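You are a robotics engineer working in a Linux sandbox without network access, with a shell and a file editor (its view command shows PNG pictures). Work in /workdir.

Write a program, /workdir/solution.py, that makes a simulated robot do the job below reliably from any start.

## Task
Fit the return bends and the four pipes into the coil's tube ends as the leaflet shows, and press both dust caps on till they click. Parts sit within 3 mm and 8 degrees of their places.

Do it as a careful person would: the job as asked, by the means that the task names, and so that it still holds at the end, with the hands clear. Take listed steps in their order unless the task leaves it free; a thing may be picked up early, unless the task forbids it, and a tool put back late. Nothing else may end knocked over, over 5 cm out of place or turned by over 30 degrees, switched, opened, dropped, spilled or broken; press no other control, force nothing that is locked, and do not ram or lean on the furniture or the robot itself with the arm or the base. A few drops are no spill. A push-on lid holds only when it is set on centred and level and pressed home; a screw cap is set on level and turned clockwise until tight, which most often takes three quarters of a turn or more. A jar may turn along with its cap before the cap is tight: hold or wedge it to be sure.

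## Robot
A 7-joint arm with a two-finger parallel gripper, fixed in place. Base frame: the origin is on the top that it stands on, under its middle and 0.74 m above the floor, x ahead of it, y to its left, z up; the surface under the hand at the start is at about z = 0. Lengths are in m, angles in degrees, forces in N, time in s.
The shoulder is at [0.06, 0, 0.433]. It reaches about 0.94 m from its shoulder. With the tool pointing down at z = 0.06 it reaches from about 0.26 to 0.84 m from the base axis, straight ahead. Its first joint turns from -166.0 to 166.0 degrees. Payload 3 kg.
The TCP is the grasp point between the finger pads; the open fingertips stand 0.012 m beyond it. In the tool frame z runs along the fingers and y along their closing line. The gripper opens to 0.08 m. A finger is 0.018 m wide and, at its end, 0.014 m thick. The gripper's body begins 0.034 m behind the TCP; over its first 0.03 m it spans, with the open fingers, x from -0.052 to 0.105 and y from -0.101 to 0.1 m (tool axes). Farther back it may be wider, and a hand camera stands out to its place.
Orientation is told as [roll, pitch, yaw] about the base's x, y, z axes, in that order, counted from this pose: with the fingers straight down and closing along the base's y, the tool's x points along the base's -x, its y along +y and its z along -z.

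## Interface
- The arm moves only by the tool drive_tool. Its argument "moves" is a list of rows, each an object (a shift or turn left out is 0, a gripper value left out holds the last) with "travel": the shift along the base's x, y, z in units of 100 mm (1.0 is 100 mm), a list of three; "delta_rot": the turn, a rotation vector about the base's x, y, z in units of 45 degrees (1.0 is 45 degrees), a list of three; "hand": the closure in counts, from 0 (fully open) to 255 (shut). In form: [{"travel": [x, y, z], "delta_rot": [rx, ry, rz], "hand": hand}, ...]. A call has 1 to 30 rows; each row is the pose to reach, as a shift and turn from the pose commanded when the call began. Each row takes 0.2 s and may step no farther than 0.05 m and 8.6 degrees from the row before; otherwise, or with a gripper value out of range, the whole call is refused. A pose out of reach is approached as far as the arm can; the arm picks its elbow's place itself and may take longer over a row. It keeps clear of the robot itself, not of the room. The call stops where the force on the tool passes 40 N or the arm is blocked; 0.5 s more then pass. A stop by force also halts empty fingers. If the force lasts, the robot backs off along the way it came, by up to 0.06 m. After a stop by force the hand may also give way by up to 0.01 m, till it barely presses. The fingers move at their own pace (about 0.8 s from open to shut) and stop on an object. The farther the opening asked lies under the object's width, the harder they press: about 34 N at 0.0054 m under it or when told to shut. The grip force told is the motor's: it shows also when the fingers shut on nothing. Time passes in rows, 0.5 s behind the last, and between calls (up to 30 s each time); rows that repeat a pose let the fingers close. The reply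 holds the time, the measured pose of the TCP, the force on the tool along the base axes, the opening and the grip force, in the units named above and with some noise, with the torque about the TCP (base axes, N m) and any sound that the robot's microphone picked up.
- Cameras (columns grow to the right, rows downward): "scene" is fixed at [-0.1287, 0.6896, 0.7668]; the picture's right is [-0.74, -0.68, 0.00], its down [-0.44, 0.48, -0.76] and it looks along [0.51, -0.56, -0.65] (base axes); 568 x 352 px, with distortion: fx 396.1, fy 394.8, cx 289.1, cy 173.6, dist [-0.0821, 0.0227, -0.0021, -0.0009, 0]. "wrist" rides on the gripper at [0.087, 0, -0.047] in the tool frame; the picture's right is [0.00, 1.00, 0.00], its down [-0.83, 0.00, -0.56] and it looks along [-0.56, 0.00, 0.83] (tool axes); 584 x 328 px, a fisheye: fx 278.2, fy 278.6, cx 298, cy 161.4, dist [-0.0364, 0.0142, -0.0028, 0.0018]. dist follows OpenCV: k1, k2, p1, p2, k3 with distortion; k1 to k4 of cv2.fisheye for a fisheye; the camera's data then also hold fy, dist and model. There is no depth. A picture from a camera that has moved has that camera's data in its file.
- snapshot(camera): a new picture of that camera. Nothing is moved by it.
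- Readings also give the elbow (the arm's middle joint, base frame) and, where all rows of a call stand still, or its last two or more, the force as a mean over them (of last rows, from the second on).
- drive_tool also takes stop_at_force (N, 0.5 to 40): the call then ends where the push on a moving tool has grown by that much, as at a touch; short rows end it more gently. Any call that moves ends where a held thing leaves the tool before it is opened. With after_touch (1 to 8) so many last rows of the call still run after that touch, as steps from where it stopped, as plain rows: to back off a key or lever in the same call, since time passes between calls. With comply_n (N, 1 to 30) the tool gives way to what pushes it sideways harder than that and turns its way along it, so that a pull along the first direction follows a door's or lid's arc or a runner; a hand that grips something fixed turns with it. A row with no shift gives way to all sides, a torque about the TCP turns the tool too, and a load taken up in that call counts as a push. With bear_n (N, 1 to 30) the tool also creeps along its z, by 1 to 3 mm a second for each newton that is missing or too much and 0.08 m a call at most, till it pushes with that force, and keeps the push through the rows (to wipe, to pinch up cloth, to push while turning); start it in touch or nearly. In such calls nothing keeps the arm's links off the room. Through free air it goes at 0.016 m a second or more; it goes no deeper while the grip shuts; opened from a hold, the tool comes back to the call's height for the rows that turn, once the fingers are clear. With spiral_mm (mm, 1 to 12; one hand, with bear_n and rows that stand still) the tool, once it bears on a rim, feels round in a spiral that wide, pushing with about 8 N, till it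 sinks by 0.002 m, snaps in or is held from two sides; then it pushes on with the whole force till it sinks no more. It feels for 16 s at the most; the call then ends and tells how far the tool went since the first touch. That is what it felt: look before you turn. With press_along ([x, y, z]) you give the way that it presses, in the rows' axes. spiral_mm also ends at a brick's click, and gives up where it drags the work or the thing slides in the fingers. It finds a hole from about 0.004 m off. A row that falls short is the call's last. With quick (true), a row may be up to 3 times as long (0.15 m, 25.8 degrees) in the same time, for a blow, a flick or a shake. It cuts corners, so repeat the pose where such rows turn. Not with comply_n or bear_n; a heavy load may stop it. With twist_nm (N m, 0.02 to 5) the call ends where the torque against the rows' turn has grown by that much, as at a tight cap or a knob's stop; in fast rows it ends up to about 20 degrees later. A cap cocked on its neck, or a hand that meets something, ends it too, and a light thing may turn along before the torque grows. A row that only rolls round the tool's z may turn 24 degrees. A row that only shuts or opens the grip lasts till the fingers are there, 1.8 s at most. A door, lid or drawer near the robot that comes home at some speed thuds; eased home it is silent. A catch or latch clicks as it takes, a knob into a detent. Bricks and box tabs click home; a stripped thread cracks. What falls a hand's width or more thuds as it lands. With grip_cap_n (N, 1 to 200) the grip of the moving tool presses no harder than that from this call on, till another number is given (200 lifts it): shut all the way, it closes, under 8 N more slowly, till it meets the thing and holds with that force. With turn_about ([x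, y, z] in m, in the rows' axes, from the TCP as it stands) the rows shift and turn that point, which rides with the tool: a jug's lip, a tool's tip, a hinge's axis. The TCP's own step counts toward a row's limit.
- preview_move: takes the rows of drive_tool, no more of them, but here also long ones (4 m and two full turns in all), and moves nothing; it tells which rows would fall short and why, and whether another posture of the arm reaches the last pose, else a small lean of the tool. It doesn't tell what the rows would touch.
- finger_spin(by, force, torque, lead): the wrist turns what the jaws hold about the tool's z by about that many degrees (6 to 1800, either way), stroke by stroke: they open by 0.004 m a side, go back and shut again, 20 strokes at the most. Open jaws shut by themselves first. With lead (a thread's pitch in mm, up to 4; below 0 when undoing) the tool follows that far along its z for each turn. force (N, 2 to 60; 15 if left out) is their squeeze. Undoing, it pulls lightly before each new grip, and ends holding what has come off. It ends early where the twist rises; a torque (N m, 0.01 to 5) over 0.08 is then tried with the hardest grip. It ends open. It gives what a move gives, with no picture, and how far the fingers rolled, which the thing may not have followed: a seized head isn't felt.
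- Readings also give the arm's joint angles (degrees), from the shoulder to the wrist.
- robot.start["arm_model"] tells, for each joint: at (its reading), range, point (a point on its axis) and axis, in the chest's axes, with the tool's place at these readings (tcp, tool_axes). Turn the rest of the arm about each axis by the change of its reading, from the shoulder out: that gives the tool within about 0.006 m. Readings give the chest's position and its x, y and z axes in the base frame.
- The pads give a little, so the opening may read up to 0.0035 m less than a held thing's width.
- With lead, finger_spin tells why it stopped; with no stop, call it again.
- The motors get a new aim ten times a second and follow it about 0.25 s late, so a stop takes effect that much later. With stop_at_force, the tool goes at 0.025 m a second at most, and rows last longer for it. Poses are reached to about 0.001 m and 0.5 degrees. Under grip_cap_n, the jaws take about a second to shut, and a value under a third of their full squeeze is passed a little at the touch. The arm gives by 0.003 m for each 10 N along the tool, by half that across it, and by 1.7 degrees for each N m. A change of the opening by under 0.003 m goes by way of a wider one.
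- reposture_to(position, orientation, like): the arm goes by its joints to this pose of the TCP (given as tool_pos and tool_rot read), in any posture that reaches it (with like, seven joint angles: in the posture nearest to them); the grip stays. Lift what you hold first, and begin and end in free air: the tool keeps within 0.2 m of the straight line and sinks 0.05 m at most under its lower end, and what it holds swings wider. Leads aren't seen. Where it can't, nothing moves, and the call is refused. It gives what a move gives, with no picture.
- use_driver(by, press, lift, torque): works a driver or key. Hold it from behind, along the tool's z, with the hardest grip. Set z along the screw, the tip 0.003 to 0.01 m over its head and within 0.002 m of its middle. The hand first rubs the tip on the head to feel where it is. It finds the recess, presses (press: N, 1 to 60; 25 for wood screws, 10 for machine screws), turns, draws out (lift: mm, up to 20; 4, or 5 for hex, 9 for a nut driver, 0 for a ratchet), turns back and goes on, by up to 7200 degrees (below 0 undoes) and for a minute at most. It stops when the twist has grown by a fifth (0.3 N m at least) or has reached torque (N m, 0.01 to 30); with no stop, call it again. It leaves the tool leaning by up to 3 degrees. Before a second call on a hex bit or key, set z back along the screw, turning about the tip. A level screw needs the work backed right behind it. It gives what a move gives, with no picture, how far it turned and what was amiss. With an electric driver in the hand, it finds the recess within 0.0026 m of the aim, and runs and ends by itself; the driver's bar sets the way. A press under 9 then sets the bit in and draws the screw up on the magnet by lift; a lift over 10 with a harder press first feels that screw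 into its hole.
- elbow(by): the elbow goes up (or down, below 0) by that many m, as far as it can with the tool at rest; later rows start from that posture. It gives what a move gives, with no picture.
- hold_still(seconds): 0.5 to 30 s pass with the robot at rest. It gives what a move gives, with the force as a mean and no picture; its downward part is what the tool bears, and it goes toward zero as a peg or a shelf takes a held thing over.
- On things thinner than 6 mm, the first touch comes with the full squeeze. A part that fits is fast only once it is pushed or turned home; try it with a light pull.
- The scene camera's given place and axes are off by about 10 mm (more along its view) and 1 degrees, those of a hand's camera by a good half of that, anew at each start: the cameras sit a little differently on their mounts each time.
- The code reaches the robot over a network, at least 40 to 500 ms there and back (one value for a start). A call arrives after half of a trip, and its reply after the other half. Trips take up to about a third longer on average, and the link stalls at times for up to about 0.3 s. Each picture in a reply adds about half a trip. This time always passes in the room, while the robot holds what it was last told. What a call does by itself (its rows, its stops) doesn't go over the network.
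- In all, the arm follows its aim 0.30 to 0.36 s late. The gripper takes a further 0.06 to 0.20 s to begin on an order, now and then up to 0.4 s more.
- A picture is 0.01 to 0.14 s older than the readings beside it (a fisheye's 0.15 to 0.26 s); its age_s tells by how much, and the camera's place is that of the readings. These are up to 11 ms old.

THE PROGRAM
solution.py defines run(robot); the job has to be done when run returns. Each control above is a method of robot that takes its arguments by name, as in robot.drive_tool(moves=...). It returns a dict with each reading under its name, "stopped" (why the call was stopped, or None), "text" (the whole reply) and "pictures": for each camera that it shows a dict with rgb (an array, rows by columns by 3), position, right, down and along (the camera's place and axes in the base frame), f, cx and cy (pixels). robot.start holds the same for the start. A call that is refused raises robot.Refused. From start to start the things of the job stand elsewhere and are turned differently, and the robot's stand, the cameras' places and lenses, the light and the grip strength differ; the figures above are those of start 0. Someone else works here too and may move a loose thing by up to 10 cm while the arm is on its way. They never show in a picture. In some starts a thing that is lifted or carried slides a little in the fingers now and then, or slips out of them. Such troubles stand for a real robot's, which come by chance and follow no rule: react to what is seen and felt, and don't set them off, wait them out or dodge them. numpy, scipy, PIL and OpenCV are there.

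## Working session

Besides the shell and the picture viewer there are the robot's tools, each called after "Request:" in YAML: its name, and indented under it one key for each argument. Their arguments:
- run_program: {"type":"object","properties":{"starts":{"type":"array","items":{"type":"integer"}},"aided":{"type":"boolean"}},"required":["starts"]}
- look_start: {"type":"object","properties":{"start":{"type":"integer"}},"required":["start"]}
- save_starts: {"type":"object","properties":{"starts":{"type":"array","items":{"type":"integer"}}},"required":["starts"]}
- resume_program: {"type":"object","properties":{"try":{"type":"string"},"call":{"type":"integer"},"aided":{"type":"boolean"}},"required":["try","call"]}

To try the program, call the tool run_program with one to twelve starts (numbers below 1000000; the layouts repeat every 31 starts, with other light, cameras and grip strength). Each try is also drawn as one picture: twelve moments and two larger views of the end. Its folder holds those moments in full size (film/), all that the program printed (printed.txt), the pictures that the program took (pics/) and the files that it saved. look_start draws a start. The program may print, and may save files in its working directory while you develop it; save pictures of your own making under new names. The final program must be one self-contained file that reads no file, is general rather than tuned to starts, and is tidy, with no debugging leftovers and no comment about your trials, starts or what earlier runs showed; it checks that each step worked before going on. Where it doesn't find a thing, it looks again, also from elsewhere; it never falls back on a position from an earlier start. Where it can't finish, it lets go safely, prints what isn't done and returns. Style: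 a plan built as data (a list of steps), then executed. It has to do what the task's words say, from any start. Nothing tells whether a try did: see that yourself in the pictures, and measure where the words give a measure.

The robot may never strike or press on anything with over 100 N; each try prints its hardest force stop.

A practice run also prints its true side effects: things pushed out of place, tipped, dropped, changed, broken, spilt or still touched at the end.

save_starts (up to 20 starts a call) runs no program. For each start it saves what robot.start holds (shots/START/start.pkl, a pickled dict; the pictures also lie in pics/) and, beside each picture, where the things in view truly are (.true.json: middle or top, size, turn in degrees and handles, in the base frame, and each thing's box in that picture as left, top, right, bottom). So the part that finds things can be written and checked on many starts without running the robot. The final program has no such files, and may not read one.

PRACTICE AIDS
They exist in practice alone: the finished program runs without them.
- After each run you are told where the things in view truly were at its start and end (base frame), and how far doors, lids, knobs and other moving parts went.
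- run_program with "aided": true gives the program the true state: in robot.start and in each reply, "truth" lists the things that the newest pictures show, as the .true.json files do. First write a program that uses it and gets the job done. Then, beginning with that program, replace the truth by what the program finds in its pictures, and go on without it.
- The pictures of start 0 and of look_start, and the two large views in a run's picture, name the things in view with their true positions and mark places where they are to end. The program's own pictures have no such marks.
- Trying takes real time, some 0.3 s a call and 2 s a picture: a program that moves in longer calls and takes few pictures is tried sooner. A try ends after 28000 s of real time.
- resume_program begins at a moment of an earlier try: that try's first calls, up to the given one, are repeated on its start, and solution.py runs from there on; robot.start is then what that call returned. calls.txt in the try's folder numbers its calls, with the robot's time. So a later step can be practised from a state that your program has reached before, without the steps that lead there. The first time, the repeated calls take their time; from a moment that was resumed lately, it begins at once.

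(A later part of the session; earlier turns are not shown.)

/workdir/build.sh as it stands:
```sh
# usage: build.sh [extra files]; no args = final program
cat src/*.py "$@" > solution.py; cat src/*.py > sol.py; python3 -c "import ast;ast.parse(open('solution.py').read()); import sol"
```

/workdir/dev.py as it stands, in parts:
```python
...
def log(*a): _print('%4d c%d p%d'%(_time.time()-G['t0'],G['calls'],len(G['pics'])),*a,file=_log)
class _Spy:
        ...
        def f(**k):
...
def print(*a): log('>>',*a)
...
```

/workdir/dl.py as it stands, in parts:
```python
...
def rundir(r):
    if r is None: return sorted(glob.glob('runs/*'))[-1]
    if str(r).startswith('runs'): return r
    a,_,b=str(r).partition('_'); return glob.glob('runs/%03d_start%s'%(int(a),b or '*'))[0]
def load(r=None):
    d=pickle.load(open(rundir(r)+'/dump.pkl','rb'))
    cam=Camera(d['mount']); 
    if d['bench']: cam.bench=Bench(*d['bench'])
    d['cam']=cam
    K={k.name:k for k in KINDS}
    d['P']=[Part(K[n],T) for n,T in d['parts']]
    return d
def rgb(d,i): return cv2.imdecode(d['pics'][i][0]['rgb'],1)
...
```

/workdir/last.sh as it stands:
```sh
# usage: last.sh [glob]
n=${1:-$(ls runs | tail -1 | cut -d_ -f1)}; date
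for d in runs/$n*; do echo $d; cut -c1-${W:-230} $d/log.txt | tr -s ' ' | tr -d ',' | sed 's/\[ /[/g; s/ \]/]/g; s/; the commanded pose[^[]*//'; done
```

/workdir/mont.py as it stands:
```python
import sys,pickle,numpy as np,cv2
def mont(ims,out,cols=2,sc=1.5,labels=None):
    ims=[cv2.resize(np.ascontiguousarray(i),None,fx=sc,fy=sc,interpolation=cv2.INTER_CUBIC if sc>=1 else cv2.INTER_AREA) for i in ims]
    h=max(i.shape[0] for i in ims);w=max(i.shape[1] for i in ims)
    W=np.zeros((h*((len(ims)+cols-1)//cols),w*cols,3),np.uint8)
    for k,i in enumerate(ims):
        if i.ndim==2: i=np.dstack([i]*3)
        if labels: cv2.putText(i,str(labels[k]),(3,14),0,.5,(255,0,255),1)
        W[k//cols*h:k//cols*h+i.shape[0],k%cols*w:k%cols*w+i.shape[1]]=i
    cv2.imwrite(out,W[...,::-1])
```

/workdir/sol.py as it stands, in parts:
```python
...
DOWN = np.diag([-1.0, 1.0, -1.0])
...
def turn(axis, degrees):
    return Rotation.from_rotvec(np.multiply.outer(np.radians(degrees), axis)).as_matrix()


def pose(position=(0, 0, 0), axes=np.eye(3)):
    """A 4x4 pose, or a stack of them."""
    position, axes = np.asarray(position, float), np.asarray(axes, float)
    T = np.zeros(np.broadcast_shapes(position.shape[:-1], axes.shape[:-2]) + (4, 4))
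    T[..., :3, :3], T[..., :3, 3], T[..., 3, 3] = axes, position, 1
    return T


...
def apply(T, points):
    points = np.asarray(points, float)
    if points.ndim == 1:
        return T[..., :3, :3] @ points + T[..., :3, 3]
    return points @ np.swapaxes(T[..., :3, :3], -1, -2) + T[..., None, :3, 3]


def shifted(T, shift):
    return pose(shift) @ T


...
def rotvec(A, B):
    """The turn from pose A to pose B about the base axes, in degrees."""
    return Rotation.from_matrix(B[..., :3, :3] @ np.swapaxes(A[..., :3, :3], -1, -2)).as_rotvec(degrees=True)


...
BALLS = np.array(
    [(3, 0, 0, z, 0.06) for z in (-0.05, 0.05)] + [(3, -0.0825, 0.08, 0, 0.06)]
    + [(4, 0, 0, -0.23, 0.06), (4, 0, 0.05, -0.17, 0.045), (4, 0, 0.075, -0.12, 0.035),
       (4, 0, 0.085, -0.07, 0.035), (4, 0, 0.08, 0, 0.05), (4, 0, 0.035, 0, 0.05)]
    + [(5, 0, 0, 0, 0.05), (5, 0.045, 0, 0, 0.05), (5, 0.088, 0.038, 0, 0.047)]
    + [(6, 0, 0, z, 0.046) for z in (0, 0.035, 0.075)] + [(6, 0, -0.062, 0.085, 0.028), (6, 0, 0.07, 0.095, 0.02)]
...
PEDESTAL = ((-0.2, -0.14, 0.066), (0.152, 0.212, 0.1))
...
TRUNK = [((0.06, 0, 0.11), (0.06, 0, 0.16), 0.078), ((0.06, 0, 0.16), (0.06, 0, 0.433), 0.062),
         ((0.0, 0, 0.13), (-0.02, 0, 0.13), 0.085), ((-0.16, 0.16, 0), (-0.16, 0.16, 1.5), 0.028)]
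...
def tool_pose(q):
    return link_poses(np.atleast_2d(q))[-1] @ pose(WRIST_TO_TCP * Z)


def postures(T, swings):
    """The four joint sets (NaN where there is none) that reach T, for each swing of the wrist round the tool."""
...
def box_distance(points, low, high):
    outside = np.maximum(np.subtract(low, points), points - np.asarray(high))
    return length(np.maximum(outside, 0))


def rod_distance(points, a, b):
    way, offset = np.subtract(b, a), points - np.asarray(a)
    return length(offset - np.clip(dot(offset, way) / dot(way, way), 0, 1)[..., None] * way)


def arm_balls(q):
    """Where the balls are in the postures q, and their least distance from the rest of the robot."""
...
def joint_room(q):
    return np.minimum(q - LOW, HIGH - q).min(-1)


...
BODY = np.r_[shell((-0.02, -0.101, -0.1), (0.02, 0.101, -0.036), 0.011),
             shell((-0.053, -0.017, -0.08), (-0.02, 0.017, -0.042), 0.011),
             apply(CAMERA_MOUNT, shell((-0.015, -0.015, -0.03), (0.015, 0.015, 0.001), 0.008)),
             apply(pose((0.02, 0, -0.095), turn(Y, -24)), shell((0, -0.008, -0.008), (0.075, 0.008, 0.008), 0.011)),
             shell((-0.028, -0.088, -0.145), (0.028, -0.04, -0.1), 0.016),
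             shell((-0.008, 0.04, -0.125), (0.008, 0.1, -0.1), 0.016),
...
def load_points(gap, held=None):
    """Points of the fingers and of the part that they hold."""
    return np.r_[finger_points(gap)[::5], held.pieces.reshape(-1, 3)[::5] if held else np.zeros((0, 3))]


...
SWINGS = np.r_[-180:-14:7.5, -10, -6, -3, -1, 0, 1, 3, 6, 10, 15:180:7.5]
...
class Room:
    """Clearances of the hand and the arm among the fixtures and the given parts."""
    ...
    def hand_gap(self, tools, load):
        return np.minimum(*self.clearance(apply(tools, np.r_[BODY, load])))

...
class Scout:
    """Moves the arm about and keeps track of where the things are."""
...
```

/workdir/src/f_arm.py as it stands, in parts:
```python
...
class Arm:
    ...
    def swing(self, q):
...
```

```bash
cd /workdir
python3 - <<'E'
from dl import *
from mont import mont
ims=[]
for r,q,i in (('14_3',[-63.2,29.9,4.4,159.1,-4.2,21.1,-174.7],17),('14_20',[-24.9,44.2,29.4,153.5,-122.9,23.8,-40.4],20)):
    d=load(r); b=d['cam'].bench; q=np.array([q]); T=tool_pose(q)[0]; print(T[:3].round(3), d['mount'][:3,3])
    P=apply(T,BODY); D=box_distance(P,*PEDESTAL); print('ped',D.min(),BODY[D.argmin()],P[D.argmin()])
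    for a,c,rr in TRUNK: D=rod_distance(P,a,c)-rr; print('trunk',D.min().round(3),end=' ')
    balls,own=arm_balls(q); D=box_distance(balls[0],*PEDESTAL)-BALLS[:,4]; print(own,D.min(),BALLS[D.argmin()], Room(b,d['P']).hand_gap(T[None],load_points(.05)))
    ims.append(rgb(d,i))
    F=sorted(glob.glob(rundir(r)+'/film/*')); print([f.split('/')[-1] for f in F])
E
sed -n '66p;80p' runs/014_start3/calls.txt;  sed -n '94p;100p;106p' runs/014_start20/calls.txt
```

```text
[[ 0.437 -0.864 -0.249  0.187]
 [-0.748 -0.503  0.433 -0.184]
 [-0.499 -0.003 -0.866  0.051]] [ 0.0803 -0.0022 -0.0399]
ped 0.03387919118131045 [-0.053   0.0085 -0.042 ] [ 0.1667 -0.1672  0.1138]
trunk 0.12 trunk 0.141 trunk 0.15 trunk 0.432 [0.0414] 0.04141535794895924 [ 6.    -0.038  0.     0.14   0.022] [0.005]
['00_0s.png', '01_13s.png', '02_36s.png', '03_49s.png', '04_61s.png', '05_74s.png', '06_109s.png', '07_122s.png', '08_138s.png', '09_153s.png', '10_183s.png', '11_201s.png']
[[ 0.956 -0.295 -0.005  0.271]
 [-0.295 -0.956  0.004  0.132]
 [-0.006 -0.002 -1.     0.034]] [ 0.086   0.0048 -0.0557]
ped 0.06348354292153327 [-0.053  0.017 -0.042] [0.2155 0.1313 0.0763]
trunk 0.09 trunk 0.108 trunk 0.141 trunk 0.349 [0.061] 0.0609549938262015 [ 6.    -0.038  0.     0.14   0.022] [-0.001]
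['00_0s.png', '01_40s.png', '02_77s.png', '03_129s.png', '04_186s.png', '05_261s.png', '06_396s.png', '07_543s.png', '08_711s.png', '09_831s.png', '10_977s.png', '11_1098s.png']
66 117.0 s drive_tool
80 139.4 s drive_tool
94 179.6 s drive_tool
100 190.7 s drive_tool
106 201.6 s drive_tool
```

```bash
cd /workdir
cat > dev_x.py <<'E'
def run(robot):
    s=Scout(robot); arm=s.arm
    def go(T):
        q=postures(T,SWINGS).reshape(-1,7); q=q[joint_room(q)>2]; q=q[np.argmin(np.abs(q[:,2])+np.abs(q[:,4]))]; return arm.swing(q)
    def probe(name,T,way):
        a=arm.aim; P=[shifted(T,-.05*way)]+[shifted(T,k*.002*way) for k in range(29)]
        r=robot.r.preview_move(moves=[{"travel":(10*(p[:3,3]-a[:3,3])).tolist(),"delta_rot":(rotvec(a,p)/45).tolist()} for p in P])
        log(name,T[:3,3],str(r.get('would fall short'))[:230])
    go(pose((.2,.36,.25),turn(Z,90)@DOWN))
    for name,yaw,z,y in (('box',270,.025,.3),('end',180,.025,.35),('end2',0,.025,.35),('cam',90,.03,.35)):
        probe(name,pose((.1,y,z),turn(Z,yaw-360*(yaw>200))@DOWN),-Y)
    probe('tips',pose((.13,.2,.15),turn(Z,-10)@turn(X,15)@DOWN),-Z)
    probe('camtop',pose((.1,.28,.105),turn(Z,90)@DOWN),-Z)
    go(pose((.35,0,.25),turn(Z,160)@DOWN))
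    for t in (0,15,30,45):
        probe('front%d'%t,pose((.25-.0014*t,0.004,.04),turn(Z,180)@turn(Y,-t)@DOWN),-X)
    go(pose((.35,0,.25),DOWN))
    for t in (30,45,55):
        probe('frontcam%d'%t,pose((.27-.0014*t,0.004,.04),turn(Y,t)@DOWN),-X)
E
sh build.sh dev_x.py dev.py
```

```text
(no output)
```

Request:
run_program:
  starts: [22]
  aided: true

```text
start 22: the program ran to its end; ended at 18 s after 16 calls; force stops 0; side effects: none; picture: runs/015_start22/film.png
truly, at the start (base frame, m): thin inlet pipe middle [0.83, -0.35, 0.044], turned -180.0 degrees; outlet pipe middle [0.83, -0.4, 0.039], turned -180.0 degrees; thin inlet pipe middle [0.07, -0.35, 0.044], turned -180.0 degrees; outlet pipe middle [0.07, -0.4, 0.039], turned -180.0 degrees; return bend middle [0.439, -0.338, 0.03], turned 173.0 degrees; return bend middle [0.43, -0.443, 0.022], turned -146.0 degrees; return bend middle [0.847, -0.157, 0.022], turned 88.0 degrees; return bend middle [-0.019, -0.418, 0.022], turned -165.0 degrees; return bend middle [0.58, -0.442, 0.022], turned -70.0 degrees; return bend middle [0.009, -0.358, 0.022], turned -162.0 degrees; return bend middle [0.635, -0.428, 0.022], turned 98.0 degrees; return bend middle [0.278, -0.211, 0.022], turned -111.0 degrees; return bend middle [0.549, -0.181, 0.022], turned 5.0 degrees; return bend middle [0.418, -0.223, 0.022], turned 179.0 degrees; dust cap middle [0.67, -0.374, 0.008], turned -124.0 degrees; dust cap middle [0.123, -0.21, 0.008], turned -19.0 degrees
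truly, at the end (base frame, m): thin inlet pipe middle [0.83, -0.35, 0.044], turned -180.0 degrees; outlet pipe middle [0.83, -0.4, 0.039], turned -180.0 degrees; thin inlet pipe middle [0.07, -0.35, 0.044], turned -180.0 degrees; outlet pipe middle [0.07, -0.4, 0.039], turned -180.0 degrees; return bend middle [0.439, -0.338, 0.03], turned 173.0 degrees; return bend middle [0.43, -0.443, 0.022], turned -146.0 degrees; return bend middle [0.847, -0.157, 0.022], turned 88.0 degrees; return bend middle [-0.019, -0.418, 0.022], turned -165.0 degrees; return bend middle [0.58, -0.442, 0.022], turned -70.0 degrees; return bend middle [0.009, -0.358, 0.022], turned -162.0 degrees; return bend middle [0.635, -0.428, 0.022], turned 98.0 degrees; return bend middle [0.278, -0.211, 0.022], turned -111.0 degrees; return bend middle [0.549, -0.181, 0.022], turned 5.0 degrees; return bend middle [0.418, -0.223, 0.022], turned 179.0 degrees; dust cap middle [0.67, -0.374, 0.008], turned -124.0 degrees; dust cap middle [0.123, -0.21, 0.008], turned -19.0 degrees
```

```bash
cd /workdir && W=330 sh last.sh
```

```text
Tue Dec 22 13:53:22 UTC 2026
runs/015_start22
 1 c1 p0 box [0.1 0.3 0.025] row 19 20 21 22 23 24 25 26 27 28 29 30 (row 19: the arm would meet the robot's body; short by 0.003 m and 1.0 degrees; no clear posture reaches the last pose from here; it does with the tool turned by [-30.0 0.0 0.0]
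 2 c1 p0 end [0.1 0.35 0.025] row 19 20 21 22 23 24 25 26 27 28 29 30 (row 19: the arm would meet the robot's body; short by 0.003 m and 0.0 degrees; no clear posture reaches the last pose from here; it does with the tool turned by [-30.0 0.0 0.0]
 2 c1 p0 end2 [0.1 0.35 0.025] row 20 21 22 23 24 25 26 27 28 29 30 (row 20: the arm would meet the robot's body; short by 0.003 m and 0.0 degrees; no clear posture reaches the last pose from here; it does with the tool turned by [-30.0 0.0 0.0] deg
 3 c1 p0 cam [0.1 0.35 0.03] row 16 17 18 19 20 21 22 23 24 25 26 27 28 29 30 (row 16: the arm would meet the robot's body; short by 0.004 m and 0.0 degrees; no clear posture reaches the last pose from here; it does with the tool turned by [-21.
 3 c1 p0 tips [0.13 0.2 0.15] row 1 2 3 4 5 6 7 8 9 10 11 12 13 14 15 16 17 18 19 20 21 22 23 24 25 26 27 28 29 30 (row 1: joint 4 at its end (1 is at the shoulder); short by 0.078 m and 44.0 degrees; no clear posture reaches the l
 3 c1 p0 camtop [0.1 0.28 0.105] row 29 30 (row 29: the arm would meet the robot's body; short by 0.004 m and 0.0 degrees; no clear posture reaches the last pose from here; it does with the tool turned by [-11.0 -11.0 0.0] degrees about the base axes)
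 6 c2 p0 front0 [0.25 0.004 0.04] row 1 2 3 4 5 6 7 8 9 10 11 12 13 14 15 16 17 18 19 20 21 22 23 24 25 26 27 28 29 30 (row 1: joint 4 at its end (1 is at the shoulder); short by 0.126 m and 12.0 degrees; no clear posture reaches the l
 6 c2 p0 front15 [0.229 0.004 0.04] row 1 2 3 4 5 6 7 8 9 10 11 12 13 14 15 16 17 18 19 20 21 22 23 24 25 26 27 28 29 30 (row 1: joint 3 7 at its end (1 is at the shoulder); short by 0.078 m and 9.0 degrees; no clear posture reaches the
 6 c2 p0 front30 [0.208 0.004 0.04] row 20 21 22 23 24 25 26 27 28 29 30 (row 20: the arm would meet the robot's body; short by 0.004 m and 0.0 degrees; no clear posture reaches the last pose from here; it does with the tool turned by [0.0 15.0 0.0] degr
 7 c2 p0 front45 [0.187 0.004 0.04] row 24 25 26 27 28 29 30 (row 24: the arm would meet the robot's body; short by 0.004 m and 0.0 degrees; no clear posture reaches the last pose from here; it does with the tool turned by [0.0 30.0 0.0] degrees about the ba
 10 c3 p0 frontcam30 [0.228 0.004 0.04] row 7 8 9 10 11 12 13 14 15 16 17 18 19 20 21 22 23 24 25 26 27 28 29 30 (row 7: the arm would meet the robot's body; short by 0.003 m and 0.0 degrees; no clear posture reaches the last pose from here; it do
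 10 c3 p0 frontcam45 [0.207 0.004 0.04] row 12 13 14 15 16 17 18 19 20 21 22 23 24 25 26 27 28 29 30 (row 12: the arm would meet the robot's body; short by 0.004 m and 0.0 degrees; no clear posture reaches the last pose from here; it does with the tool
 10 c3 p0 frontcam55 [0.193 0.004 0.04] row 13 14 15 16 17 18 19 20 21 22 23 24 25 26 27 28 29 30 (row 13: the arm would meet the robot's body; short by 0.003 m and 0.0 degrees; no clear posture reaches the last pose from here; it does with the tool tur
 10 c3 p0 end cpu 0
```

```bash
cd /workdir && wc -l src/*.py && cat build.sh dev.py
```

```text
   90 src/a_geom.py
  174 src/b_model.py
  148 src/c_kin.py
  179 src/d_room.py
  380 src/e_vision.py
   89 src/f_arm.py
  158 src/g_look.py
  108 src/h_plan.py
  177 src/i_job.py
 1503 total
# usage: build.sh [extra files]; no args = final program
cat src/*.py "$@" > solution.py; cat src/*.py > sol.py; python3 -c "import ast;ast.parse(open('solution.py').read()); import sol"

# ---- dev wrapper
import time as _time, pickle as _pickle, traceback as _tb
np.set_printoptions(precision=4,suppress=True,linewidth=200)
G={'pics':[],'t0':_time.time(),'calls':0}
_log=open('log.txt','w',buffering=1)
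_print=print
def log(*a): _print('%4d c%d p%d'%(_time.time()-G['t0'],G['calls'],len(G['pics'])),*a,file=_log)
class _Spy:
    def __init__(s,r): s.r=r; s.start=r.start; s.Refused=r.Refused
    def __getattr__(s,n):
        def f(**k):
            try: r=getattr(s.r,n)(**k)
            except s.r.Refused as e:
                log('!REFUSED',n,str(e)[:100],np.round(k.get('like',0)),G['job'].arm.q); raise
            G['calls']+=1
            if (r.get('stopped') and not ('asked' in r['stopped'] and 'row 1' in r['stopped'] and 'row 1:' not in r['stopped'])) or 'out of reach' in r['text'] or 'would fall short' in r or r.get('heard'):
                log('  .',n,(r.get('stopped') or '').replace('the force on the tool changed by as much as was asked','TOUCH')[:G.get('w',200)],[v for a,v in r.items() if 'reach' in a or 'short' in a],r.get('heard',''),r.get('contact_force'),r.get('joint angles') if 'asked' not in (r.get('stopped') or '') else '')
            if 'spiral_mm' in k: log('  spiral',{a:v for a,v in r.items() if a not in('text','pictures','chest axes','chest position','elbow','joint angles','torque','truth')})
            if n=='reposture_to' and np.abs(np.subtract(k['like'],r['joint angles']))[[1,3,4,5,6]].max()>8: log('!posture',np.round(k['like']),r['joint angles'])
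            if n=='snapshot':
                p=dict(r['pictures'][k['camera']]); a=G['job'].arm
                p['rgb']=cv2.imencode('.webp',np.asarray(p['rgb']),[cv2.IMWRITE_WEBP_QUALITY,101])[1]
                G['pics'].append((p,a.tool,a.gap,r.get('truth')))
            return r
        return f
def _wrap(cls,name,post=None,pre=None):
    f=getattr(cls,name)
    def g(s,*a,**k):
        if pre: pre(s,*a)
        r=f(s,*a,**k)
        if post: post(s,r,*a)
        return r
    setattr(cls,name,g)
def _tr(kind,T):
    P=kind.pieces.reshape(-1,3); c=apply(T,(P.min(0)+P.max(0))/2)
    t=min([t for t in G['pics'][-1][3] or [] if t['name']==kind.name],key=lambda t:length(c-t['centre']),default=None)
    return '' if t is None else 'ERR %s yaw %.0f tilt %.0f/%d'%(((c-t['centre'])*1000).round(1),(heading(T[:3,0])-t['yaw']+90)%180-90,angle(T[:3,2],Z),t['tilt'])
def _d(A,B): D=inv(A)@B; return '%s %s'%((D[:3,3]*1000).round(1),rotvec(pose(),D).round(1))
_refine=refine
def refine(*a,**k):
    r=_refine(*a,**k); G['m']=r[1]; return r
def print(*a): log('>>',*a)
_wrap(Scout,'__init__',lambda s,r,*a:G.update(job=s))
_wrap(Room,'route',lambda s,r,a,b,*x:(r is None or len(r)>2) and log('!route',r and len(r),a.round(1).tolist(),b.round(1).tolist()))
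_wrap(Scout,'search',lambda s,r,*a:log('search',*a,'missing',[k.name for k in s.missing()]))
_wrap(Fitter,'choose',lambda s,r,pl:log('==',pl.name,s.bench.local(r[0].middle).round(3),'t%.0f'%angle(r[0].pose[:3,2],Z),'cost %.1f'%r[1].surcharge,*['%.1f'%x.cost for x in r[1].stops],'w%.0f'%(r[1].grasp.width*1e3),(r[1].grasp.tool[:3,3]*1e3).round(),'tilt%.0f'%angle(r[1].grasp.tool[:3,2],-Z),'' if r[1].goal[2,3]>.05 else 'DETOUR %s'%s.bench.local(r[1].goal[:3,3]).round(2)))
_wrap(Fitter,'look_in_hand',pre=lambda s:G.update(h=s.held.pose),post=lambda s,r:(G.setdefault('extra',[]).append((len(G['pics'])-1,s.held.kind.name,G['h'],s.held.pose,[(p.kind.name,p.pose) for p in s.parts])),log('  hand','' if s.held.pose is G['h'] else _d(pose(PAD_Z*Z),s.held.pose@inv(G['h'])@pose(PAD_Z*Z)),'m%.2f'%G['m'],_tr(s.held.kind,s.arm.tool@s.held.pose))))
_wrap(Fitter,'seated',lambda s,r,p,v:(len(v)==1 or not r) and log('  seat',r,_d(pose(s.goal(p.place)[:3,3]),pose(p.pose[:3,3]))[:-11],'%.1f'%angle(p.pose[:3,2],Z),'m%.2f'%G['m'],_tr(p.kind,p.pose)))
_run=run
def run(robot):
    try: _run(_Spy(robot))
    except Exception: e=_tb.format_exc().splitlines(); log('!CRASH',*[l.split('line')[1] for l in e if 'File' in l and 'line' in l],e[-1]); _print('CRASH',e[-1])
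    finally:
        j=G['job']; b=j.bench
        _pickle.dump(dict(pics=G['pics'],mount=j.camera.mount,bench=b and (b.frame,b.card_foot,b.bare),parts=[(p.kind.name,p.pose) for p in j.parts],extra=G.get('extra')),open('dump.pkl','wb'))
        log('end cpu',round(_time.process_time()))
```

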